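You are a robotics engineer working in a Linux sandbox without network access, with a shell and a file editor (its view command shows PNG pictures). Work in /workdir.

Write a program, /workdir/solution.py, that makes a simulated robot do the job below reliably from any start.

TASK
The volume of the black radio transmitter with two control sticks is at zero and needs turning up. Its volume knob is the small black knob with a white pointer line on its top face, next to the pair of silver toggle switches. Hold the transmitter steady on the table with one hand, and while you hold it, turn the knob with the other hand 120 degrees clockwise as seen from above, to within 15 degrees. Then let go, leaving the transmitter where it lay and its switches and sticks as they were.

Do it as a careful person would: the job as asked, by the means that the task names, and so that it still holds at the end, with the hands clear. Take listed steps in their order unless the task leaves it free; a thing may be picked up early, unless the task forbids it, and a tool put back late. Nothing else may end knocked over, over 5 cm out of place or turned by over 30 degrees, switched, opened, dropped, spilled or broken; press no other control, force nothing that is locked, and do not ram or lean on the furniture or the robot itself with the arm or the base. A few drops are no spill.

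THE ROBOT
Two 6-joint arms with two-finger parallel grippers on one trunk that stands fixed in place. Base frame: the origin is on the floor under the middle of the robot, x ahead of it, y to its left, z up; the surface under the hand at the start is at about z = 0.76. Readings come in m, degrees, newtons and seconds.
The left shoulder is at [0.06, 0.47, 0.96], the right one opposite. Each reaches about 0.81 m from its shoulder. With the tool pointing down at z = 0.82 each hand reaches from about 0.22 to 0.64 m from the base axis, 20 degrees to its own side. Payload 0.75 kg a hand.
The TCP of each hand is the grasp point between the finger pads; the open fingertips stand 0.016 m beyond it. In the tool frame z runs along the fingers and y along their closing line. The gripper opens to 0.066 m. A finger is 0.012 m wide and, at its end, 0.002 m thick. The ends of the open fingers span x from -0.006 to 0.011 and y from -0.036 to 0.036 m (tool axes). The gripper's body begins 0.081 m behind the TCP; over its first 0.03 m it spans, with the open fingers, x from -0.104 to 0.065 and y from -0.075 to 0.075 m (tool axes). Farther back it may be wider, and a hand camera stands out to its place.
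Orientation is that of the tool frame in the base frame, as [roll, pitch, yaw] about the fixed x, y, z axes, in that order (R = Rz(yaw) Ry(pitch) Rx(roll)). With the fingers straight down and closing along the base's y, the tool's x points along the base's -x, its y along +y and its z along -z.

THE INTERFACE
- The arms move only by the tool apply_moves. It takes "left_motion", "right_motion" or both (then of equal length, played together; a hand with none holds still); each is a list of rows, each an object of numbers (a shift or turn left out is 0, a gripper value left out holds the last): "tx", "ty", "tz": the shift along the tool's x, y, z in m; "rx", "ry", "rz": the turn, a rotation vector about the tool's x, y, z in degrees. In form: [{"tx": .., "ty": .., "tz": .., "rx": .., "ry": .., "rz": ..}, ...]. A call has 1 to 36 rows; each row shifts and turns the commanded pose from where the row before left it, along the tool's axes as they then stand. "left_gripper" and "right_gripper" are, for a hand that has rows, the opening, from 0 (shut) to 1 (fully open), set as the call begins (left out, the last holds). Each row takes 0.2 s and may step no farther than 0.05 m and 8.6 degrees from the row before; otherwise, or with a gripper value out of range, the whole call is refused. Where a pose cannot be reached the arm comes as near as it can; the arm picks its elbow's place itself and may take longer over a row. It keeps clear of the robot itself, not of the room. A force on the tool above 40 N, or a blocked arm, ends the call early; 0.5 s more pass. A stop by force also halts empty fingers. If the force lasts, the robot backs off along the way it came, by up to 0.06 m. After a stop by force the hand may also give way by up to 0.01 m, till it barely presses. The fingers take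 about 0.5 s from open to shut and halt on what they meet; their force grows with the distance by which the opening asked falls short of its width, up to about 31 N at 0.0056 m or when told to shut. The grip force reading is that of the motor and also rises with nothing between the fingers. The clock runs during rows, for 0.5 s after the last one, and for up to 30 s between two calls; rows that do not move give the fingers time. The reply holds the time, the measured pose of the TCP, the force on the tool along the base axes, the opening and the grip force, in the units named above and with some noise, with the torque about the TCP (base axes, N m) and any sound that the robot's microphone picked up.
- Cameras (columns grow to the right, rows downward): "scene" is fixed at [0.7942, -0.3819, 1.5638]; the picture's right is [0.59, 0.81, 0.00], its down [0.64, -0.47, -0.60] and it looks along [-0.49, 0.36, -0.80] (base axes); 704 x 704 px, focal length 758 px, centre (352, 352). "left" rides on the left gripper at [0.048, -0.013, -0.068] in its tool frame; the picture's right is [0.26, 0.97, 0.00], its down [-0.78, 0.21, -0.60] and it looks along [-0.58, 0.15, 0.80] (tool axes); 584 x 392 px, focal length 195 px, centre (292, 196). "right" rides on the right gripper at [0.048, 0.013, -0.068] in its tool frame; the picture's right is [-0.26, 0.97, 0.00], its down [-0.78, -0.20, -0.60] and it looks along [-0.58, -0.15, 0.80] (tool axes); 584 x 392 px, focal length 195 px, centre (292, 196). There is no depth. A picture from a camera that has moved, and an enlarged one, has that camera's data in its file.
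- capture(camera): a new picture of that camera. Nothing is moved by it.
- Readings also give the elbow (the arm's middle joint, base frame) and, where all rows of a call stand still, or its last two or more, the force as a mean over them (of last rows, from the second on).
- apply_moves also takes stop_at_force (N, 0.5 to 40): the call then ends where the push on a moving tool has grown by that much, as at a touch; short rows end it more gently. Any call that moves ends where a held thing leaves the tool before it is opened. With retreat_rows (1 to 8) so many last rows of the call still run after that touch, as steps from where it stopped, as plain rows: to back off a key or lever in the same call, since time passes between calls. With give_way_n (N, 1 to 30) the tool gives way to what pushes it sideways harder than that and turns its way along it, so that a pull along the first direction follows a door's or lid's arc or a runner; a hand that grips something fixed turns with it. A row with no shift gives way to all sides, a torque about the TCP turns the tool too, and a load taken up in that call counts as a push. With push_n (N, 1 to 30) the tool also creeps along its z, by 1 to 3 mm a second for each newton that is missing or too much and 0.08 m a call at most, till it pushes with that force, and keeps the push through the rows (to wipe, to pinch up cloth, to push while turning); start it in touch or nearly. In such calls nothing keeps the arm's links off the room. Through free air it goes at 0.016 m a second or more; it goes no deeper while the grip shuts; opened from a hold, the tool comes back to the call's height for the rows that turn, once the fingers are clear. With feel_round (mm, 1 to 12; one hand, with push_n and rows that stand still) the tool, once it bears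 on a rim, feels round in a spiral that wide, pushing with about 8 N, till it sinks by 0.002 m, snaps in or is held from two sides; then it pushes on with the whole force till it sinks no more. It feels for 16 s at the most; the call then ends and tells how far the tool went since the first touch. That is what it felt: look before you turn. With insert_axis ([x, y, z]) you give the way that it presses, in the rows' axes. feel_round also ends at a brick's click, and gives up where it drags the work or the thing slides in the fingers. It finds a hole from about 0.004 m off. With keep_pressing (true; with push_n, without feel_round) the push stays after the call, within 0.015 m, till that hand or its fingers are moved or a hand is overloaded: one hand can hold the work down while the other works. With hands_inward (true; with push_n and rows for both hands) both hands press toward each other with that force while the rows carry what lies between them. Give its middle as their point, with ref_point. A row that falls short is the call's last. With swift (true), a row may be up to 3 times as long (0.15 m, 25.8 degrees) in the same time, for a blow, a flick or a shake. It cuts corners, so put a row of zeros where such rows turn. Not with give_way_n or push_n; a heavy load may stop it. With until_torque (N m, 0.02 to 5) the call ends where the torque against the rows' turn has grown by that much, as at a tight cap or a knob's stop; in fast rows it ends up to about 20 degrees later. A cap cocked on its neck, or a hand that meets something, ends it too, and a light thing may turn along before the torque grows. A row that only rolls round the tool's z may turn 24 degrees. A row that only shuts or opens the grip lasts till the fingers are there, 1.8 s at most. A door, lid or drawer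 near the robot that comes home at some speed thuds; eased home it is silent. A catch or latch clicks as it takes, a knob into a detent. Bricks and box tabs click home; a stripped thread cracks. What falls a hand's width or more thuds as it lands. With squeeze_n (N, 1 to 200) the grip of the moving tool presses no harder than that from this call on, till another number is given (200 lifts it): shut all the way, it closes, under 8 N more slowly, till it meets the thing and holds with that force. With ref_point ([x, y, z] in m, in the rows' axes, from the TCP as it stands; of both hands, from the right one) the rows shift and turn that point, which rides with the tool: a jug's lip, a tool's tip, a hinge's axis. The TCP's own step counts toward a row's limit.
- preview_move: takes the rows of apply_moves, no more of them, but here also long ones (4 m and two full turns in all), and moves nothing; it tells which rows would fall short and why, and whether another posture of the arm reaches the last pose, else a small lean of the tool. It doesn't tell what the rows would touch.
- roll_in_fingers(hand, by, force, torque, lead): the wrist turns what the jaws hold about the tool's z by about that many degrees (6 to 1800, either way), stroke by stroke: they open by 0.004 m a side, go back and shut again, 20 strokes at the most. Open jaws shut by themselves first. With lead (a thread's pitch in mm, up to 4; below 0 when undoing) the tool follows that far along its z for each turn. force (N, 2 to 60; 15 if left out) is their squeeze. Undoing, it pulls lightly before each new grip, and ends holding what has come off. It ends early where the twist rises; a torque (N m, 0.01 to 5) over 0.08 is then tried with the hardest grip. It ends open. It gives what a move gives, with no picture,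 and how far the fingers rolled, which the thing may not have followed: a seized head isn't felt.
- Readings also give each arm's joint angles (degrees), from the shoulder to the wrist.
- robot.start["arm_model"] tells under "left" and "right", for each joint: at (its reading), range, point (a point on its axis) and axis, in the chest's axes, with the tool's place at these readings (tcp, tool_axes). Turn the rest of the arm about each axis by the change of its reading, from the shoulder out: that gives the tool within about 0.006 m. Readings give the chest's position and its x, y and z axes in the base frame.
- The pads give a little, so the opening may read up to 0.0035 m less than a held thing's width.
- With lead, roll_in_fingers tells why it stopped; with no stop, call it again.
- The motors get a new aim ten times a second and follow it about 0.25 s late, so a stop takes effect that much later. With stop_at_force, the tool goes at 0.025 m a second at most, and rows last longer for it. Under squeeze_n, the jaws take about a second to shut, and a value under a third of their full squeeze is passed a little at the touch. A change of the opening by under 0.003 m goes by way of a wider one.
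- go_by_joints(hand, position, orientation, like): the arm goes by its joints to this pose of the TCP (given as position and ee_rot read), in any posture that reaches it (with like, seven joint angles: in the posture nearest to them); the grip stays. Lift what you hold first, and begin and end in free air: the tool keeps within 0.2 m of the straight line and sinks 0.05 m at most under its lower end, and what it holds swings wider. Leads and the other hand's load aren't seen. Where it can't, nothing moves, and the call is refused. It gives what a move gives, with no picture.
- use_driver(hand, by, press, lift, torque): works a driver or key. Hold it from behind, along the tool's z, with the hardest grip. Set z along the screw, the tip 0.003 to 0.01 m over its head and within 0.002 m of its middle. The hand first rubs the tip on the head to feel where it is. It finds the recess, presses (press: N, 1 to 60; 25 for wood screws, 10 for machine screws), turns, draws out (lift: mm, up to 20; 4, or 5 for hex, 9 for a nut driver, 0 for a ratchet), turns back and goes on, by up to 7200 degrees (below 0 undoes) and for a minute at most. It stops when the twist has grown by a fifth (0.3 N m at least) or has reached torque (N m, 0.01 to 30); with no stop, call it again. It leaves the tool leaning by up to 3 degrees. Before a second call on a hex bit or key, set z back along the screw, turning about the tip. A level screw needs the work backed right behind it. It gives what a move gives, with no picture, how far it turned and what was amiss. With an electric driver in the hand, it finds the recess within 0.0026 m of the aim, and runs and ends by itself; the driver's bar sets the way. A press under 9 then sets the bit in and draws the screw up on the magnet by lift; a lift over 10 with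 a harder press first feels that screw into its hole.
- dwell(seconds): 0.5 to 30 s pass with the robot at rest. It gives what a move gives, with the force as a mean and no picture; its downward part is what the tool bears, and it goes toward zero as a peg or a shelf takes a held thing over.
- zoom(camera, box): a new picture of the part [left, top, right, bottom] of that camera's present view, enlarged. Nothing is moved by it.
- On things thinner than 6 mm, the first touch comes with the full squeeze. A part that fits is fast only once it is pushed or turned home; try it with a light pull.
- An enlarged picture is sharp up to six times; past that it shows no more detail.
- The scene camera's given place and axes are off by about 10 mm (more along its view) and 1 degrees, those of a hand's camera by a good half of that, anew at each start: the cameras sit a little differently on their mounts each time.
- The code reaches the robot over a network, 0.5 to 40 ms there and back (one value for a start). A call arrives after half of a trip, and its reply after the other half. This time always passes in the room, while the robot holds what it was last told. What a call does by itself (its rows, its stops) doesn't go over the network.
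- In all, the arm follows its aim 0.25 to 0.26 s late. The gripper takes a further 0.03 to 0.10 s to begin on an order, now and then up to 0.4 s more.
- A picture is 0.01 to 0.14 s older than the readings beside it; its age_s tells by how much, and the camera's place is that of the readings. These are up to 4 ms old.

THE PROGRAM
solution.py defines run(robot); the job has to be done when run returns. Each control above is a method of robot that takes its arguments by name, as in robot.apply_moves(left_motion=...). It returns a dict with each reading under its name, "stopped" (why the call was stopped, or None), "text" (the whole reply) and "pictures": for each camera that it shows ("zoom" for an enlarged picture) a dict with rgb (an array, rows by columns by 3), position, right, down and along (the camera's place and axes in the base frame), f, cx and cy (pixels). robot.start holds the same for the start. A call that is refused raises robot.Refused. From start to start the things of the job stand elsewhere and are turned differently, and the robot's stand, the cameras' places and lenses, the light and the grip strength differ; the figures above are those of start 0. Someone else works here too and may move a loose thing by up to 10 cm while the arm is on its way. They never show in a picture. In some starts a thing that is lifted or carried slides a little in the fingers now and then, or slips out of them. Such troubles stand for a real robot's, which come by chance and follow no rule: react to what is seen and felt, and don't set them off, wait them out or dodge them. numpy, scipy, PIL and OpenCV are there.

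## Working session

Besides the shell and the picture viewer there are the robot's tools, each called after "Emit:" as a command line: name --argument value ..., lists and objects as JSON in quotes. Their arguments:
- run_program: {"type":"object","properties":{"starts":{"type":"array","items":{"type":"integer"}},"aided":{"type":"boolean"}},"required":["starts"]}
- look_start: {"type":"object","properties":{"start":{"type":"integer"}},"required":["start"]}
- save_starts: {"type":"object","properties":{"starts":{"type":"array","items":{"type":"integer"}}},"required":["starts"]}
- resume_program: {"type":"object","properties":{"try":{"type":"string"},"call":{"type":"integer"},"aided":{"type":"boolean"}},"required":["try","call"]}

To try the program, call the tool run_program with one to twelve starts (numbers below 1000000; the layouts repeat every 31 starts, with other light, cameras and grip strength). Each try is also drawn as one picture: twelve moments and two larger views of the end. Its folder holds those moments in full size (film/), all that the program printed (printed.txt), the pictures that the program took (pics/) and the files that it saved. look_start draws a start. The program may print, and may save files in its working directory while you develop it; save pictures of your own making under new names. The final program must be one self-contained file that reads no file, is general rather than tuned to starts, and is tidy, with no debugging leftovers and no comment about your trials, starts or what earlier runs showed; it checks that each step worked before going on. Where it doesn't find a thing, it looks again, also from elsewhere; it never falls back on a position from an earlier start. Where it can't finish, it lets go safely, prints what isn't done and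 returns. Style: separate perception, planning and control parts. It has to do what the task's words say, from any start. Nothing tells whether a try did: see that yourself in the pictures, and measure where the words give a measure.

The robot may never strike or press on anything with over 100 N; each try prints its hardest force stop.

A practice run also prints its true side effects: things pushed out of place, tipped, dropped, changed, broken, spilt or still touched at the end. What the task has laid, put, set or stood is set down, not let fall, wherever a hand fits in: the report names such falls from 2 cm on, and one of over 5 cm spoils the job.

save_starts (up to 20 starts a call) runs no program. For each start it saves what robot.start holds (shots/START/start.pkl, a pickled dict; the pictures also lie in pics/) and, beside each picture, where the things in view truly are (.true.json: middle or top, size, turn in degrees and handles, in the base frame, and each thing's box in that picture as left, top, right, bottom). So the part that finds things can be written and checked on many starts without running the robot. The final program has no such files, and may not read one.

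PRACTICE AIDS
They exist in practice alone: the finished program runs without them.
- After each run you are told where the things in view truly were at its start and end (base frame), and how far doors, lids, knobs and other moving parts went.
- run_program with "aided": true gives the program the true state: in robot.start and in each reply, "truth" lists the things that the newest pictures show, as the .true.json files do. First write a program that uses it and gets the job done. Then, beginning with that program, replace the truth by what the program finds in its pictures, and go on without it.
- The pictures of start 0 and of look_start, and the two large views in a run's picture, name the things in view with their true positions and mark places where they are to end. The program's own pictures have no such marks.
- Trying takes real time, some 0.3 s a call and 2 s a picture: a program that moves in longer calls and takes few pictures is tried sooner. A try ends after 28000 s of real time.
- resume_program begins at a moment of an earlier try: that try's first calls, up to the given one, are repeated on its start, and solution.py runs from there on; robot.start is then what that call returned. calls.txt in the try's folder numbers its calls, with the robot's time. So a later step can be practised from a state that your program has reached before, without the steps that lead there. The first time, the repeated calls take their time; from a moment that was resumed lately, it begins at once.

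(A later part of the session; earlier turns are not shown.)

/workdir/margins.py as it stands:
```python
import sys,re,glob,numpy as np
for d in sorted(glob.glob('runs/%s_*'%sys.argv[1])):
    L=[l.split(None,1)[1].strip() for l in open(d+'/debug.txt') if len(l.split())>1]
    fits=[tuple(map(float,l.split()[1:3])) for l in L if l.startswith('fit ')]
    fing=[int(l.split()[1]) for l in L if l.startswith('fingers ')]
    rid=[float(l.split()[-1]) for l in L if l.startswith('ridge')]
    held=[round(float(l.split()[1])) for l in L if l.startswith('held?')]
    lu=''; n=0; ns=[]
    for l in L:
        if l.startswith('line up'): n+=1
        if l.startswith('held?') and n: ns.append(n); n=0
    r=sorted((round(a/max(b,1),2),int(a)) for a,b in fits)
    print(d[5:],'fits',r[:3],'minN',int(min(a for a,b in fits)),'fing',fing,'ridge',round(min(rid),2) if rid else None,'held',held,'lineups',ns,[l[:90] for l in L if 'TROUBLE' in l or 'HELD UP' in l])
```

Emit:
run_program --starts '[35,44,48,50,54,56,59,60]'

```text
start 35: the program ran to its end; ended at 120 s after 83 calls; force stops 0; side effects: none; picture: runs/028_start35/film.png
truly, at the start (base frame, m): radio transmitter middle [0.482, 0.009, 0.786], turned 60.0 degrees; transmitter volume knob middle [0.393, 0.008, 0.815], turned to 0.0 degrees (shut 0.0, open 240.0); transmitter backlight switch middle [0.449, 0.094, 0.82], turned to -22.0 degrees (shut -22.0, open 22.0); pitch stick middle [0.489, 0.073, 0.83], turned to 0.0 degrees (shut 0.0, open 25.0); roll gimbal middle [0.489, 0.073, 0.811], turned to -0.0 degrees (shut 0.0, open 25.0); transmitter arm switch middle [0.379, 0.0, 0.82], turned to -22.0 degrees (shut -22.0, open 22.0); transmitter mode switch middle [0.39, -0.014, 0.82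], turned to -22.0 degrees (shut -22.0, open 22.0); throttle stick middle [0.439, -0.034, 0.828], turned to -25.0 degrees (shut -25.0, open 25.0); yaw gimbal middle [0.431, -0.03, 0.811], turned to 0.0 degrees (shut 0.0, open 25.0); transmitter power button middle [0.511, 0.014, 0.816], slid to -0.0 (shut 0.0, open 0.001); transmitter bind button middle [0.504, 0.002, 0.816], slid to -0.0 (shut 0.0, open 0.001); transmitter beeper button middle [0.498, -0.01, 0.816], slid to -0.0 (shut 0.0, open 0.001); transmitter calibrate button middle [0.491, -0.022, 0.816], slid to -0.0 (shut 0.0, open 0.001)
truly, at the end (base frame, m): radio transmitter middle [0.481, 0.008, 0.786], turned 61.0 degrees; transmitter volume knob middle [0.393, 0.007, 0.815], turned to 120.4 degrees (shut 0.0, open 240.0); transmitter backlight switch middle [0.449, 0.093, 0.82], turned to -22.0 degrees (shut -22.0, open 22.0); pitch stick middle [0.489, 0.073, 0.83], turned to -0.0 degrees (shut 0.0, open 25.0); throttle stick middle [0.438, -0.035, 0.828], turned to -25.0 degrees (shut -25.0, open 25.0); roll gimbal middle [0.489, 0.073, 0.811], turned to -0.0 degrees (shut 0.0, open 25.0); yaw gimbal middle [0.43, -0.031, 0.811], turned to -0.0 degrees (shut 0.0, open 25.0); transmitter mode switch middle [0.39, -0.015, 0.82], turned to -22.0 degrees (shut -22.0, open 22.0); transmitter calibrate button middle [0.491, -0.023, 0.816], slid to -0.0 (shut 0.0, open 0.001); transmitter beeper button middle [0.497, -0.011, 0.816], slid to -0.0 (shut 0.0, open 0.001); transmitter arm switch middle [0.379, -0.002, 0.82], turned to -22.0 degrees (shut -22.0, open 22.0); transmitter power button middle [0.511, 0.013, 0.816], slid to -0.0 (shut 0.0, open 0.001); transmitter bind button middle [0.504,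 0.001, 0.816], slid to -0.0 (shut 0.0, open 0.001); blue battery plug middle [0.588, -0.384, 0.764], turned -6.0 degrees; blue flight battery middle [0.625, -0.44, 0.777], turned -96.0 degrees; blue battery minus lead middle [0.588, -0.483, 0.764]
truly, parts that move: transmitter volume knob turns from 0 (shut) to 240 (open) degrees: 0 at the start, 0 to 120.4 on the way, 120.4 at the end; transmitter backlight switch turns from -22 (shut) to 22 (open) degrees: -22 at the start, -22 to -22 on the way, -22 at the end; pitch stick turns from 0 (shut) to 25 (open) degrees: 0 at the start, 0 to 0 on the way, -0 at the end; roll gimbal turns from 0 (shut) to 25 (open) degrees: -0 at the start, -0 to -0 on the way, -0 at the end; transmitter arm switch turns from -22 (shut) to 22 (open) degrees: -22 at the start, -22 to -22 on the way, -22 at the end; transmitter mode switch turns from -22 (shut) to 22 (open) degrees: -22 at the start, -22 to -22 on the way, -22 at the end; throttle stick turns from -25 (shut) to 25 (open) degrees: -25 at the start, -25 to -25 on the way, -25 at the end; yaw gimbal turns from 0 (shut) to 25 (open) degrees: 0 at the start, 0 to 0 on the way, -0 at the end
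Done: the knob is turned 120 degrees clockwise and the hands are clear.

start 44: the program ran to its end; ended at 104 s after 74 calls; force stops 0; side effects: none; picture: runs/028_start44/film.png
truly, at the start (base frame, m): radio transmitter middle [0.422, 0.032, 0.786], turned 70.0 degrees; transmitter volume knob middle [0.335, 0.018, 0.815], turned to 0.0 degrees (shut 0.0, open 240.0); throttle stick middle [0.387, -0.017, 0.828], turned to -25.0 degrees (shut -25.0, open 25.0); transmitter mode switch middle [0.336, -0.005, 0.82], turned to -22.0 degrees (shut -22.0, open 22.0); transmitter arm switch middle [0.323, 0.007, 0.82], turned to -22.0 degrees (shut -22.0, open 22.0); yaw gimbal middle [0.378, -0.014, 0.811], turned to 0.0 degrees (shut 0.0, open 25.0); transmitter backlight switch middle [0.377, 0.111, 0.82], turned to -22.0 degrees (shut -22.0, open 22.0); transmitter calibrate button middle [0.437, 0.003, 0.816], slid to -0.0 (shut 0.0, open 0.001); transmitter beeper button middle [0.441, 0.016, 0.816], slid to -0.0 (shut 0.0, open 0.001); pitch stick middle [0.42, 0.098, 0.83], turned to 0.0 degrees (shut 0.0, open 25.0); transmitter bind button middle [0.446, 0.029, 0.816], slid to -0.0 (shut 0.0, open 0.001); transmitter power button middle [0.451, 0.042, 0.816], slid to -0.0 (shut 0.0, open 0.001); roll gimbal middle [0.42, 0.098, 0.811], turned to -0.0 degrees (shut 0.0, open 25.0)
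truly, at the end (base frame, m): radio transmitter middle [0.422, 0.032, 0.786], turned 70.0 degrees; transmitter volume knob middle [0.335, 0.017, 0.815], turned to 118.3 degrees (shut 0.0, open 240.0); transmitter backlight switch middle [0.376, 0.111, 0.82], turned to -22.0 degrees (shut -22.0, open 22.0); pitch stick middle [0.419, 0.097, 0.83], turned to -0.0 degrees (shut 0.0, open 25.0); roll gimbal middle [0.419, 0.097, 0.811], turned to -0.0 degrees (shut 0.0, open 25.0); transmitter power button middle [0.451, 0.042, 0.816], slid to -0.0 (shut 0.0, open 0.001); throttle stick middle [0.387, -0.018, 0.828], turned to -25.0 degrees (shut -25.0, open 25.0); transmitter bind button middle [0.446, 0.029, 0.816], slid to -0.0 (shut 0.0, open 0.001); yaw gimbal middle [0.379, -0.014, 0.811], turned to -0.0 degrees (shut 0.0, open 25.0); transmitter beeper button middle [0.441, 0.016, 0.816], slid to -0.0 (shut 0.0, open 0.001); transmitter mode switch middle [0.336, -0.006, 0.82], turned to -22.0 degrees (shut -22.0, open 22.0); transmitter arm switch middle [0.323, 0.006, 0.82], turned to -22.0 degrees (shut -22.0, open 22.0); transmitter calibrate button middle [0.437, 0.003, 0.816], slid to -0.0 (shut 0.0, open 0.001); blue battery plug middle [0.538, -0.434, 0.764], turned -6.0 degrees; front right motor middle [0.737, 0.377, 0.97], turned to -0.0 degrees (shut 0.0, open 360.0); blue flight battery middle [0.575, -0.49, 0.777], turned -96.0 degrees
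truly, parts that move: transmitter volume knob turns from 0 (shut) to 240 (open) degrees: 0 at the start, 0 to 118.3 on the way, 118.3 at the end; throttle stick turns from -25 (shut) to 25 (open) degrees: -25 at the start, -25 to -25 on the way, -25 at the end; transmitter mode switch turns from -22 (shut) to 22 (open) degrees: -22 at the start, -22 to -22 on the way, -22 at the end; transmitter arm switch turns from -22 (shut) to 22 (open) degrees: -22 at the start, -22 to -22 on the way, -22 at the end; yaw gimbal turns from 0 (shut) to 25 (open) degrees: 0 at the start, 0 to 0 on the way, -0 at the end; transmitter backlight switch turns from -22 (shut) to 22 (open) degrees: -22 at the start, -22 to -22 on the way, -22 at the end; transmitter calibrate button slides from 0 (shut) to 1 (open) mm: -0 at the start, -0 to -0 on the way, -0 at the end; transmitter beeper button slides from 0 (shut) to 1 (open) mm: -0 at the start, -0 to -0 on the way, -0 at the end
Done: the knob is turned 118 degrees clockwise and the hands are clear.

start 48: the program ran to its end; ended at 116 s after 74 calls; force stops 0; side effects: none; picture: runs/028_start48/film.png
truly, at the start (base frame, m): radio transmitter middle [0.453, -0.098, 0.786], turned 37.0 degrees; transmitter volume knob middle [0.372, -0.062, 0.815], turned to 0.0 degrees (shut 0.0, open 240.0); throttle stick middle [0.397, -0.12, 0.828], turned to -25.0 degrees (shut -25.0, open 25.0); transmitter arm switch middle [0.356, -0.065, 0.82], turned to -22.0 degrees (shut -22.0, open 22.0); yaw gimbal middle [0.391, -0.112, 0.811], turned to 0.0 degrees (shut 0.0, open 25.0); transmitter calibrate button middle [0.449, -0.13, 0.816], slid to -0.0 (shut 0.0, open 0.001); transmitter mode switch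 middle [0.361, -0.082, 0.82], turned to -22.0 degrees (shut -22.0, open 22.0); transmitter beeper button middle [0.46, -0.122, 0.816], slid to -0.0 (shut 0.0, open 0.001); transmitter bind button middle [0.471, -0.114, 0.816], slid to -0.0 (shut 0.0, open 0.001); transmitter backlight switch middle [0.458, -0.007, 0.82], turned to -22.0 degrees (shut -22.0, open 22.0); transmitter power button middle [0.483, -0.105, 0.816], slid to -0.0 (shut 0.0, open 0.001); pitch stick middle [0.487, -0.042, 0.83], turned to 0.0 degrees (shut 0.0, open 25.0); roll gimbal middle [0.487, -0.042, 0.811], turned to -0.0 degrees (shut 0.0, open 25.0); blue battery plug middle [0.538, -0.434, 0.764], turned -6.0 degrees
truly, at the end (base frame, m): radio transmitter middle [0.453, -0.097, 0.786], turned 37.0 degrees; transmitter volume knob middle [0.371, -0.062, 0.815], turned to 122.0 degrees (shut 0.0, open 240.0); transmitter backlight switch middle [0.457, -0.005, 0.82], turned to -22.0 degrees (shut -22.0, open 22.0); throttle stick middle [0.396, -0.119, 0.828], turned to -25.0 degrees (shut -25.0, open 25.0); pitch stick middle [0.485, -0.04, 0.83], turned to -0.0 degrees (shut 0.0, open 25.0); transmitter calibrate button middle [0.449, -0.129, 0.816], slid to -0.0 (shut 0.0, open 0.001); roll gimbal middle [0.485, -0.04, 0.811], turned to -0.0 degrees (shut 0.0, open 25.0); transmitter beeper button middle [0.46, -0.12, 0.816], slid to -0.0 (shut 0.0, open 0.001); transmitter arm switch middle [0.355, -0.064, 0.82], turned to -22.0 degrees (shut -22.0, open 22.0); yaw gimbal middle [0.391, -0.112, 0.811], turned to -0.0 degrees (shut 0.0, open 25.0); transmitter bind button middle [0.471, -0.112, 0.816], slid to -0.0 (shut 0.0, open 0.001); transmitter mode switch middle [0.36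, -0.081, 0.82], turned to -22.0 degrees (shut -22.0, open 22.0); blue battery plug middle [0.538, -0.434, 0.764], turned -6.0 degrees; transmitter power button middle [0.482, -0.104, 0.816], slid to -0.0 (shut 0.0, open 0.001); blue flight battery middle [0.575, -0.49, 0.777], turned -96.0 degrees; blue battery minus lead middle [0.538, -0.533, 0.764]
truly, parts that move: transmitter volume knob turns from 0 (shut) to 240 (open) degrees: 0 at the start, 0 to 122 on the way, 122 at the end; throttle stick turns from -25 (shut) to 25 (open) degrees: -25 at the start, -25 to -25 on the way, -25 at the end; transmitter arm switch turns from -22 (shut) to 22 (open) degrees: -22 at the start, -22 to -22 on the way, -22 at the end; yaw gimbal turns from 0 (shut) to 25 (open) degrees: 0 at the start, 0 to 0 on the way, -0 at the end; transmitter calibrate button slides from 0 (shut) to 1 (open) mm: -0 at the start, -0 to -0 on the way, -0 at the end; transmitter mode switch turns from -22 (shut) to 22 (open) degrees: -22 at the start, -22 to -22 on the way, -22 at the end; transmitter beeper button slides from 0 (shut) to 1 (open) mm: -0 at the start, -0 to -0 on the way, -0 at the end; transmitter bind button slides from 0 (shut) to 1 (open) mm: -0 at the start, -0 to -0 on the way, -0 at the end
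Done: the knob is turned 124 degrees clockwise and the hands are clear.

start 50: the program ran to its end; ended at 106 s after 74 calls; force stops 0; side effects: none; picture: runs/028_start50/film.png
truly, at the start (base frame, m): radio transmitter middle [0.477, -0.038, 0.786], turned 57.0 degrees; transmitter volume knob middle [0.388, -0.033, 0.815], turned to 0.0 degrees (shut 0.0, open 240.0); transmitter mode switch middle [0.384, -0.055, 0.82], turned to -22.0 degrees (shut -22.0, open 22.0); throttle stick middle [0.431, -0.078, 0.828], turned to -25.0 degrees (shut -25.0, open 25.0); transmitter arm switch middle [0.374, -0.041, 0.82], turned to -22.0 degrees (shut -22.0, open 22.0); yaw gimbal middle [0.424, -0.073, 0.811], turned to 0.0 degrees (shut 0.0, open 25.0); transmitter backlight switch middle [0.45, 0.05, 0.82], turned to -22.0 degrees (shut -22.0, open 22.0); pitch stick middle [0.488, 0.027, 0.83], turned to 0.0 degrees (shut 0.0, open 25.0); transmitter calibrate button middle [0.484, -0.069, 0.816], slid to -0.0 (shut 0.0, open 0.001); transmitter beeper button middle [0.492, -0.058, 0.816], slid to -0.0 (shut 0.0, open 0.001); roll gimbal middle [0.488, 0.027, 0.811], turned to -0.0 degrees (shut 0.0, open 25.0); transmitter bind button middle [0.499, -0.046, 0.816], slid to -0.0 (shut 0.0, open 0.001); transmitter power button middle [0.507, -0.034, 0.816], slid to -0.0 (shut 0.0, open 0.001)
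truly, at the end (base frame, m): radio transmitter middle [0.476, -0.038, 0.786], turned 57.0 degrees; transmitter volume knob middle [0.388, -0.033, 0.815], turned to 121.7 degrees (shut 0.0, open 240.0); transmitter backlight switch middle [0.449, 0.049, 0.82], turned to -22.0 degrees (shut -22.0, open 22.0); pitch stick middle [0.488, 0.027, 0.83], turned to -0.0 degrees (shut 0.0, open 25.0); throttle stick middle [0.431, -0.078, 0.828], turned to -25.0 degrees (shut -25.0, open 25.0); roll gimbal middle [0.488, 0.027, 0.811], turned to -0.0 degrees (shut 0.0, open 25.0); yaw gimbal middle [0.423, -0.073, 0.811], turned to -0.0 degrees (shut 0.0, open 25.0); transmitter calibrate button middle [0.483, -0.069, 0.816], slid to -0.0 (shut 0.0, open 0.001); transmitter mode switch middle [0.383, -0.055, 0.82], turned to -22.0 degrees (shut -22.0, open 22.0); transmitter beeper button middle [0.491, -0.058, 0.816], slid to -0.0 (shut 0.0, open 0.001); transmitter arm switch middle [0.373, -0.041, 0.82], turned to -22.0 degrees (shut -22.0, open 22.0); transmitter bind button middle [0.498, -0.046, 0.816], slid to -0.0 (shut 0.0, open 0.001); transmitter power button middle [0.506, -0.035, 0.816], slid to -0.0 (shut 0.0, open 0.001); blue battery plug middle [0.538, -0.434, 0.764], turned -6.0 degrees; blue flight battery middle [0.575, -0.49, 0.777], turned -96.0 degrees; green battery plug middle [0.635, -0.452, 0.764], turned 2.0 degrees
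truly, parts that move: transmitter volume knob turns from 0 (shut) to 240 (open) degrees: 0 at the start, 0 to 121.7 on the way, 121.7 at the end; transmitter mode switch turns from -22 (shut) to 22 (open) degrees: -22 at the start, -22 to -22 on the way, -22 at the end; throttle stick turns from -25 (shut) to 25 (open) degrees: -25 at the start, -25 to -25 on the way, -25 at the end; transmitter arm switch turns from -22 (shut) to 22 (open) degrees: -22 at the start, -22 to -22 on the way, -22 at the end; yaw gimbal turns from 0 (shut) to 25 (open) degrees: 0 at the start, 0 to 0 on the way, -0 at the end; transmitter backlight switch turns from -22 (shut) to 22 (open) degrees: -22 at the start, -22 to -22 on the way, -22 at the end; pitch stick turns from 0 (shut) to 25 (open) degrees: 0 at the start, 0 to 0 on the way, -0 at the end; transmitter calibrate button slides from 0 (shut) to 1 (open) mm: -0 at the start, -0 to -0 on the way, -0 at the end
Done: the knob is turned 122 degrees clockwise and the hands are clear.

start 54: the program ran to its end; ended at 102 s after 74 calls; force stops 0; side effects: none; picture: runs/028_start54/film.png
truly, at the start (base frame, m): radio transmitter middle [0.429, -0.052, 0.786], turned 148.0 degrees; transmitter volume knob middle [0.426, -0.14, 0.815], turned to 0.0 degrees (shut 0.0, open 240.0); pitch stick middle [0.364, -0.042, 0.83], turned to 0.0 degrees (shut 0.0, open 25.0); transmitter backlight switch middle [0.343, -0.081, 0.82], turned to -22.0 degrees (shut -22.0, open 22.0); roll gimbal middle [0.364, -0.042, 0.811], turned to -0.0 degrees (shut 0.0, open 25.0); transmitter power button middle [0.425, -0.022, 0.816], slid to -0.0 (shut 0.0, open 0.001); transmitter bind button middle [0.437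, -0.029, 0.816], slid to -0.0 (shut 0.0, open 0.001); transmitter beeper button middle [0.449, -0.037, 0.816], slid to -0.0 (shut 0.0, open 0.001); transmitter calibrate button middle [0.46, -0.044, 0.816], slid to -0.0 (shut 0.0, open 0.001); throttle stick middle [0.47, -0.096, 0.828], turned to -25.0 degrees (shut -25.0, open 25.0); yaw gimbal middle [0.465, -0.104, 0.811], turned to 0.0 degrees (shut 0.0, open 25.0); transmitter arm switch middle [0.435, -0.154, 0.82], turned to -22.0 degrees (shut -22.0, open 22.0); transmitter mode switch middle [0.449, -0.144, 0.82], turned to -22.0 degrees (shut -22.0, open 22.0)
truly, at the end (base frame, m): radio transmitter middle [0.429, -0.05, 0.786], turned 149.0 degrees; transmitter volume knob middle [0.428, -0.139, 0.815], turned to 117.1 degrees (shut 0.0, open 240.0); transmitter arm switch middle [0.436, -0.153, 0.82], turned to -22.0 degrees (shut -22.0, open 22.0); transmitter mode switch middle [0.45, -0.142, 0.82], turned to -22.0 degrees (shut -22.0, open 22.0); transmitter power button middle [0.425, -0.021, 0.816], slid to -0.0 (shut 0.0, open 0.001); pitch stick middle [0.365, -0.041, 0.83], turned to 0.0 degrees (shut 0.0, open 25.0); throttle stick middle [0.471, -0.094, 0.828], turned to -25.0 degrees (shut -25.0, open 25.0); transmitter backlight switch middle [0.343, -0.081, 0.82], turned to -22.0 degrees (shut -22.0, open 22.0); transmitter bind button middle [0.437, -0.028, 0.816], slid to -0.0 (shut 0.0, open 0.001); yaw gimbal middle [0.466, -0.102, 0.811], turned to 0.0 degrees (shut 0.0, open 25.0); transmitter beeper button middle [0.449, -0.035, 0.816], slid to -0.0 (shut 0.0, open 0.001); roll gimbal middle [0.365, -0.041, 0.811], turned to 0.0 degrees (shut 0.0, open 25.0); transmitter calibrate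 button middle [0.461, -0.042, 0.816], slid to -0.0 (shut 0.0, open 0.001); blue battery plug middle [0.538, -0.434, 0.764], turned -6.0 degrees; blue flight battery middle [0.575, -0.49, 0.777], turned -96.0 degrees; blue battery minus lead middle [0.538, -0.533, 0.764]
truly, parts that move: transmitter volume knob turns from 0 (shut) to 240 (open) degrees: 0 at the start, 0 to 117.1 on the way, 117.1 at the end; pitch stick turns from 0 (shut) to 25 (open) degrees: 0 at the start, 0 to 0 on the way, 0 at the end; transmitter backlight switch turns from -22 (shut) to 22 (open) degrees: -22 at the start, -22 to -22 on the way, -22 at the end; roll gimbal turns from 0 (shut) to 25 (open) degrees: -0 at the start, -0 to -0 on the way, 0 at the end; transmitter power button slides from 0 (shut) to 1 (open) mm: -0 at the start, -0 to -0 on the way, -0 at the end; transmitter bind button slides from 0 (shut) to 1 (open) mm: -0 at the start, -0 to -0 on the way, -0 at the end; transmitter beeper button slides from 0 (shut) to 1 (open) mm: -0 at the start, -0 to -0 on the way, -0 at the end; transmitter calibrate button slides from 0 (shut) to 1 (open) mm: -0 at the start, -0 to -0 on the way, -0 at the end
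Done: the knob is turned 118 degrees clockwise and the hands are clear.

start 56: the program ran to its end; ended at 114 s after 80 calls; force stops 0; side effects: none; picture: runs/028_start56/film.png
truly, at the start (base frame, m): radio transmitter middle [0.523, 0.02, 0.786], turned 44.0 degrees; transmitter volume knob middle [0.438, 0.045, 0.815], turned to 0.0 degrees (shut 0.0, open 240.0); transmitter arm switch middle [0.422, 0.041, 0.82], turned to -22.0 degrees (shut -22.0, open 22.0); transmitter mode switch middle [0.429, 0.025, 0.82], turned to -22.0 degrees (shut -22.0, open 22.0); throttle stick middle [0.469, -0.008, 0.828], turned to -25.0 degrees (shut -25.0, open 25.0); transmitter backlight switch middle [0.517, 0.111, 0.82], turned to -22.0 degrees (shut -22.0, open 22.0); yaw gimbal middle [0.463, -0.002, 0.811], turned to 0.0 degrees (shut 0.0, open 25.0); pitch stick middle [0.549, 0.08, 0.83], turned to 0.0 degrees (shut 0.0, open 25.0); transmitter calibrate button middle [0.523, -0.012, 0.816], slid to -0.0 (shut 0.0, open 0.001); roll gimbal middle [0.549, 0.08, 0.811], turned to -0.0 degrees (shut 0.0, open 25.0); transmitter beeper button middle [0.533, -0.003, 0.816], slid to -0.0 (shut 0.0, open 0.001); transmitter bind button middle [0.543, 0.007, 0.816], slid to -0.0 (shut 0.0, open 0.001); transmitter power button middle [0.553, 0.016, 0.816], slid to -0.0 (shut 0.0, open 0.001)
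truly, at the end (base frame, m): radio transmitter middle [0.523, 0.021, 0.786], turned 45.0 degrees; transmitter volume knob middle [0.438, 0.045, 0.815], turned to 118.7 degrees (shut 0.0, open 240.0); transmitter backlight switch middle [0.515, 0.112, 0.82], turned to -22.0 degrees (shut -22.0, open 22.0); pitch stick middle [0.548, 0.082, 0.83], turned to -0.1 degrees (shut 0.0, open 25.0); front right motor middle [0.737, 0.327, 0.97], turned to -0.0 degrees (shut 0.0, open 360.0); roll gimbal middle [0.548, 0.082, 0.811], turned to -0.0 degrees (shut 0.0, open 25.0); throttle stick middle [0.47, -0.008, 0.828], turned to -25.0 degrees (shut -25.0, open 25.0); transmitter arm switch middle [0.422, 0.04, 0.82], turned to -22.0 degrees (shut -22.0, open 22.0); transmitter calibrate button middle [0.523, -0.011, 0.816], slid to -0.0 (shut 0.0, open 0.001); transmitter mode switch middle [0.429, 0.024, 0.82], turned to -22.0 degrees (shut -22.0, open 22.0); yaw gimbal middle [0.464, -0.002, 0.811], turned to -0.0 degrees (shut 0.0, open 25.0); transmitter beeper button middle [0.533, -0.001, 0.816], slid to -0.0 (shut 0.0, open 0.001); transmitter bind button middle [0.543, 0.008, 0.816], slid to -0.0 (shut 0.0, open 0.001); transmitter power button middle [0.553, 0.018, 0.816], slid to -0.0 (shut 0.0, open 0.001); blue battery plug middle [0.538, -0.484, 0.764], turned -6.0 degrees; second goggles side strap middle [0.647, 0.511, 0.777]
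truly, parts that move: transmitter volume knob turns from 0 (shut) to 240 (open) degrees: 0 at the start, 0 to 118.7 on the way, 118.7 at the end; transmitter arm switch turns from -22 (shut) to 22 (open) degrees: -22 at the start, -22 to -22 on the way, -22 at the end; transmitter mode switch turns from -22 (shut) to 22 (open) degrees: -22 at the start, -22 to -22 on the way, -22 at the end; throttle stick turns from -25 (shut) to 25 (open) degrees: -25 at the start, -25 to -25 on the way, -25 at the end; transmitter backlight switch turns from -22 (shut) to 22 (open) degrees: -22 at the start, -22 to -22 on the way, -22 at the end; yaw gimbal turns from 0 (shut) to 25 (open) degrees: 0 at the start, 0 to 0 on the way, -0 at the end; pitch stick turns from 0 (shut) to 25 (open) degrees: 0 at the start, -0.1 to 0 on the way, -0.1 at the end; transmitter calibrate button slides from 0 (shut) to 1 (open) mm: -0 at the start, -0 to -0 on the way, -0 at the end
Done: the knob is turned 119 degrees clockwise and the hands are clear.

start 59: the program ran to its end; ended at 112 s after 74 calls; force stops 0; side effects: none; picture: runs/028_start59/film.png
truly, at the start (base frame, m): radio transmitter middle [0.409, -0.015, 0.786], turned 22.0 degrees; transmitter volume knob middle [0.339, 0.04, 0.815], turned to 0.0 degrees (shut 0.0, open 240.0); throttle stick middle [0.348, -0.022, 0.828], turned to -25.0 degrees (shut -25.0, open 25.0); transmitter arm switch middle [0.323, 0.042, 0.82], turned to -22.0 degrees (shut -22.0, open 22.0); transmitter mode switch middle [0.323, 0.024, 0.82], turned to -22.0 degrees (shut -22.0, open 22.0); yaw gimbal middle [0.345, -0.013, 0.811], turned to 0.0 degrees (shut 0.0, open 25.0); transmitter calibrate button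 middle [0.397, -0.045, 0.816], slid to -0.0 (shut 0.0, open 0.001); transmitter backlight switch middle [0.437, 0.072, 0.82], turned to -22.0 degrees (shut -22.0, open 22.0); transmitter beeper button middle [0.409, -0.04, 0.816], slid to -0.0 (shut 0.0, open 0.001); transmitter bind button middle [0.422, -0.035, 0.816], slid to -0.0 (shut 0.0, open 0.001); pitch stick middle [0.455, 0.031, 0.83], turned to 0.0 degrees (shut 0.0, open 25.0); transmitter power button middle [0.435, -0.03, 0.816], slid to -0.0 (shut 0.0, open 0.001); roll gimbal middle [0.455, 0.031, 0.811], turned to -0.0 degrees (shut 0.0, open 25.0); front right motor middle [0.737, 0.177, 0.97], turned to -0.0 degrees (shut 0.0, open 360.0)
truly, at the end (base frame, m): radio transmitter middle [0.41, -0.014, 0.786], turned 23.0 degrees; transmitter volume knob middle [0.339, 0.04, 0.815], turned to 118.0 degrees (shut 0.0, open 240.0); transmitter backlight switch middle [0.436, 0.073, 0.82], turned to -22.0 degrees (shut -22.0, open 22.0); transmitter calibrate button middle [0.398, -0.044, 0.816], slid to -0.0 (shut 0.0, open 0.001); transmitter arm switch middle [0.323, 0.041, 0.82], turned to -22.0 degrees (shut -22.0, open 22.0); transmitter beeper button middle [0.411, -0.039, 0.816], slid to -0.0 (shut 0.0, open 0.001); throttle stick middle [0.35, -0.022, 0.828], turned to -25.0 degrees (shut -25.0, open 25.0); transmitter bind button middle [0.424, -0.034, 0.816], slid to -0.0 (shut 0.0, open 0.001); pitch stick middle [0.456, 0.032, 0.83], turned to 0.0 degrees (shut 0.0, open 25.0); transmitter mode switch middle [0.324, 0.024, 0.82], turned to -22.0 degrees (shut -22.0, open 22.0); transmitter power button middle [0.436, -0.028, 0.816], slid to -0.0 (shut 0.0, open 0.001); roll gimbal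 middle [0.456, 0.032, 0.811], turned to -0.0 degrees (shut 0.0, open 25.0); yaw gimbal middle [0.346, -0.013, 0.811], turned to -0.0 degrees (shut 0.0, open 25.0); front right motor middle [0.737, 0.177, 0.97], turned to -0.0 degrees (shut 0.0, open 360.0); second goggles side strap middle [0.648, 0.361, 0.777]; camera record button middle [0.709, 0.427, 0.906], slid to -0.0 (shut 0.0, open 0.001)
truly, parts that move: transmitter volume knob turns from 0 (shut) to 240 (open) degrees: 0 at the start, 0 to 118 on the way, 118 at the end; throttle stick turns from -25 (shut) to 25 (open) degrees: -25 at the start, -25 to -25 on the way, -25 at the end; transmitter arm switch turns from -22 (shut) to 22 (open) degrees: -22 at the start, -22 to -22 on the way, -22 at the end; transmitter mode switch turns from -22 (shut) to 22 (open) degrees: -22 at the start, -22 to -22 on the way, -22 at the end; yaw gimbal turns from 0 (shut) to 25 (open) degrees: 0 at the start, 0 to 0 on the way, -0 at the end; transmitter calibrate button slides from 0 (shut) to 1 (open) mm: -0 at the start, -0 to -0 on the way, -0 at the end; transmitter backlight switch turns from -22 (shut) to 22 (open) degrees: -22 at the start, -22 to -22 on the way, -22 at the end; transmitter beeper button slides from 0 (shut) to 1 (open) mm: -0 at the start, -0 to -0 on the way, -0 at the end
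Done: the knob is turned 120 degrees clockwise and the hands are clear.

start 60: the program ran to its end; ended at 108 s after 82 calls; force stops 0; side effects: none; picture: runs/028_start60/film.png
truly, at the start (base frame, m): radio transmitter middle [0.448, 0.048, 0.786], turned 134.0 degrees; transmitter volume knob middle [0.424, -0.037, 0.815], turned to 0.0 degrees (shut 0.0, open 240.0); pitch stick middle [0.388, 0.073, 0.83], turned to 0.0 degrees (shut 0.0, open 25.0); transmitter backlight switch middle [0.357, 0.041, 0.82], turned to -22.0 degrees (shut -22.0, open 22.0); roll gimbal middle [0.388, 0.073, 0.811], turned to -0.0 degrees (shut 0.0, open 25.0); transmitter power button middle [0.451, 0.078, 0.816], slid to -0.0 (shut 0.0, open 0.001); transmitter bind button middle [0.461, 0.068, 0.816], slid to -0.0 (shut 0.0, open 0.001); transmitter beeper button middle [0.471, 0.058, 0.816], slid to -0.0 (shut 0.0, open 0.001); transmitter calibrate button middle [0.48, 0.048, 0.816], slid to -0.0 (shut 0.0, open 0.001); throttle stick middle [0.477, -0.005, 0.828], turned to -25.0 degrees (shut -25.0, open 25.0); transmitter arm switch middle [0.428, -0.053, 0.82], turned to -22.0 degrees (shut -22.0, open 22.0); transmitter mode switch middle [0.444, -0.046, 0.82], turned to -22.0 degrees (shut -22.0, open 22.0); yaw gimbal middle [0.47, -0.011, 0.811], turned to 0.0 degrees (shut 0.0, open 25.0)
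truly, at the end (base frame, m): radio transmitter middle [0.447, 0.047, 0.786], turned 134.0 degrees; transmitter volume knob middle [0.422, -0.038, 0.815], turned to 122.7 degrees (shut 0.0, open 240.0); transmitter arm switch middle [0.427, -0.053, 0.82], turned to -22.0 degrees (shut -22.0, open 22.0); transmitter mode switch middle [0.443, -0.047, 0.82], turned to -22.0 degrees (shut -22.0, open 22.0); pitch stick middle [0.387, 0.073, 0.83], turned to -0.0 degrees (shut 0.0, open 25.0); throttle stick middle [0.476, -0.006, 0.828], turned to -25.0 degrees (shut -25.0, open 25.0); transmitter power button middle [0.451, 0.077, 0.816], slid to -0.0 (shut 0.0, open 0.001); yaw gimbal middle [0.469, -0.012, 0.811], turned to 0.0 degrees (shut 0.0, open 25.0); roll gimbal middle [0.387, 0.073, 0.811], turned to 0.0 degrees (shut 0.0, open 25.0); transmitter bind button middle [0.46, 0.067, 0.816], slid to -0.0 (shut 0.0, open 0.001); transmitter beeper button middle [0.47, 0.057, 0.816], slid to -0.0 (shut 0.0, open 0.001); transmitter backlight switch middle [0.356, 0.041, 0.82], turned to -22.0 degrees (shut -22.0, open 22.0); transmitter calibrate button middle [0.48, 0.047, 0.816], slid to -0.0 (shut 0.0, open 0.001); second goggles side strap middle [0.647, 0.511, 0.777]; action camera middle [0.731, 0.557, 0.901], turned -90.0 degrees
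truly, parts that move: transmitter volume knob turns from 0 (shut) to 240 (open) degrees: 0 at the start, 0 to 122.7 on the way, 122.7 at the end; pitch stick turns from 0 (shut) to 25 (open) degrees: 0 at the start, 0 to 0 on the way, -0 at the end; transmitter backlight switch turns from -22 (shut) to 22 (open) degrees: -22 at the start, -22 to -22 on the way, -22 at the end; roll gimbal turns from 0 (shut) to 25 (open) degrees: -0 at the start, -0 to -0 on the way, 0 at the end; transmitter power button slides from 0 (shut) to 1 (open) mm: -0 at the start, -0 to -0 on the way, -0 at the end; transmitter bind button slides from 0 (shut) to 1 (open) mm: -0 at the start, -0 to -0 on the way, -0 at the end; transmitter beeper button slides from 0 (shut) to 1 (open) mm: -0 at the start, -0 to -0 on the way, -0 at the end; transmitter calibrate button slides from 0 (shut) to 1 (open) mm: -0 at the start, -0 to -0 on the way, -0 at the end
Done: the knob is turned 122 degrees clockwise and the hands are clear.
```

```bash
cd /workdir && mkdir -p src_bak_ctx9 && cp src/* src_bak_ctx9/ && python margins.py 028; grep -h PLAN runs/028_*/debug.txt | cut -c1-220
```

```text
028_start35 fits [(0.09, 44), (0.12, 61), (0.16, 79)] minN 44 fing [90, 77, 108, 105] ridge 0.32 held [5, 5, 5, 5, 5] lineups [4, 1, 1, 2] []
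028_start44 fits [(0.78, 392), (0.83, 417), (0.84, 423)] minN 84 fing [98, 96] ridge 0.47 held [5, 5, 5, 5, 5] lineups [4, 1, 1, 1] []
028_start48 fits [(0.76, 381), (0.82, 412), (0.84, 167)] minN 89 fing [87, 83, 102, 106] ridge 0.43 held [5, 5, 5, 5, 5] lineups [4, 1, 1, 1] []
028_start50 fits [(0.75, 376), (0.82, 415), (0.85, 427)] minN 89 fing [57, 84, 104, 108] ridge 0.37 held [5, 5, 5, 5, 5] lineups [4, 1, 1, 1] []
028_start54 fits [(0.82, 413), (0.83, 416), (0.88, 442)] minN 88 fing [86, 92, 107, 106] ridge 0.45 held [5, 5, 5, 5, 5] lineups [4, 1, 1, 1] []
028_start56 fits [(0.77, 387), (0.83, 417), (0.87, 416)] minN 52 fing [86, 87, 108, 105] ridge 0.43 held [5, 5, 5, 5, 5] lineups [5, 1, 1, 1] []
028_start59 fits [(0.79, 396), (0.82, 414), (0.82, 415)] minN 88 fing [102, 103] ridge 0.37 held [5, 5, 5, 5, 5] lineups [4, 1, 1, 2] []
028_start60 fits [(0.81, 97), (0.82, 412), (0.87, 436)] minN 61 fing [81, 90, 88, 108, 108] ridge 0.4 held [5, 5, 5, 5, 5] lineups [5, 1, 1, 1] []
14 PLAN left lean 3.99999999999995 -17.06630579093006 [ 57.4   51.29  55.31  -3.65  75.92 -99.53] hold [-88.36 -62.93 -25.  ] 0.0 29.0 [40.81 56.13 51.95  0.75 71.93 80.59]
8 PLAN left lean 3.99999999999995 -17.040378096316005 [ 56.65  41.29  71.     4.81  63.92 -87.22] hold [-88.36 -62.93 -25.  ] 0.0 29.0 [45.42 53.3  57.09  1.25 69.97 76.62]
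10 PLAN left lean 11.999999999999988 -32.498866299003005 [  59.35   56.96   42.82    0.08   70.52 -132.39] hold [-88.36 -62.93 -25.  ] 0.0 29.0 [ 36.23  34.02  94.62   1.31  51.93 101.54]
10 PLAN left lean 7.999999999999981 -21.021716519950484 [  56.79   52.52   50.31    1.15   68.9  -104.29] hold [-88.73 -64.58 -25.67] 9.999999999999975 29.0 [35.03 48.12 68.59  8.9  64.52 73.79]
10 PLAN right lean 0.0 -17.000000000000004 [ 42.73  36.22  81.3   -1.46  63.   106.28] hold [ 88.36 -62.93 -25.  ] 0.0 29.0 [ 49.02  46.89  68.01   6.69  63.12 122.48]
10 PLAN left lean 3.99999999999995 -17.066403183431234 [  46.52   47.74   58.27    5.03   67.73 -123.36] hold [-89.07 -66.09 -26.63] 19.999999999999993 29.0 [33.11 62.58 41.43 20.26 75.04 94.03]
8 PLAN left lean 0.0 -17.000000000000004 [  58.49   39.65   75.51   -1.05   67.02 -136.07] hold [-89.37 -67.41 -27.84] 29.999999999999993 29.0 [ 39.49  31.94 106.86  49.4   36.4   82.39]
11 PLAN right lean 3.99999999999995 -17.007892875190205 [ 50.24  48.75  57.25  -0.99  71.83 128.24] hold [ 88.36 -62.93 -25.  ] 0.0 29.0 [41.79 40.75 83.22 -3.65 57.89 99.95]
```

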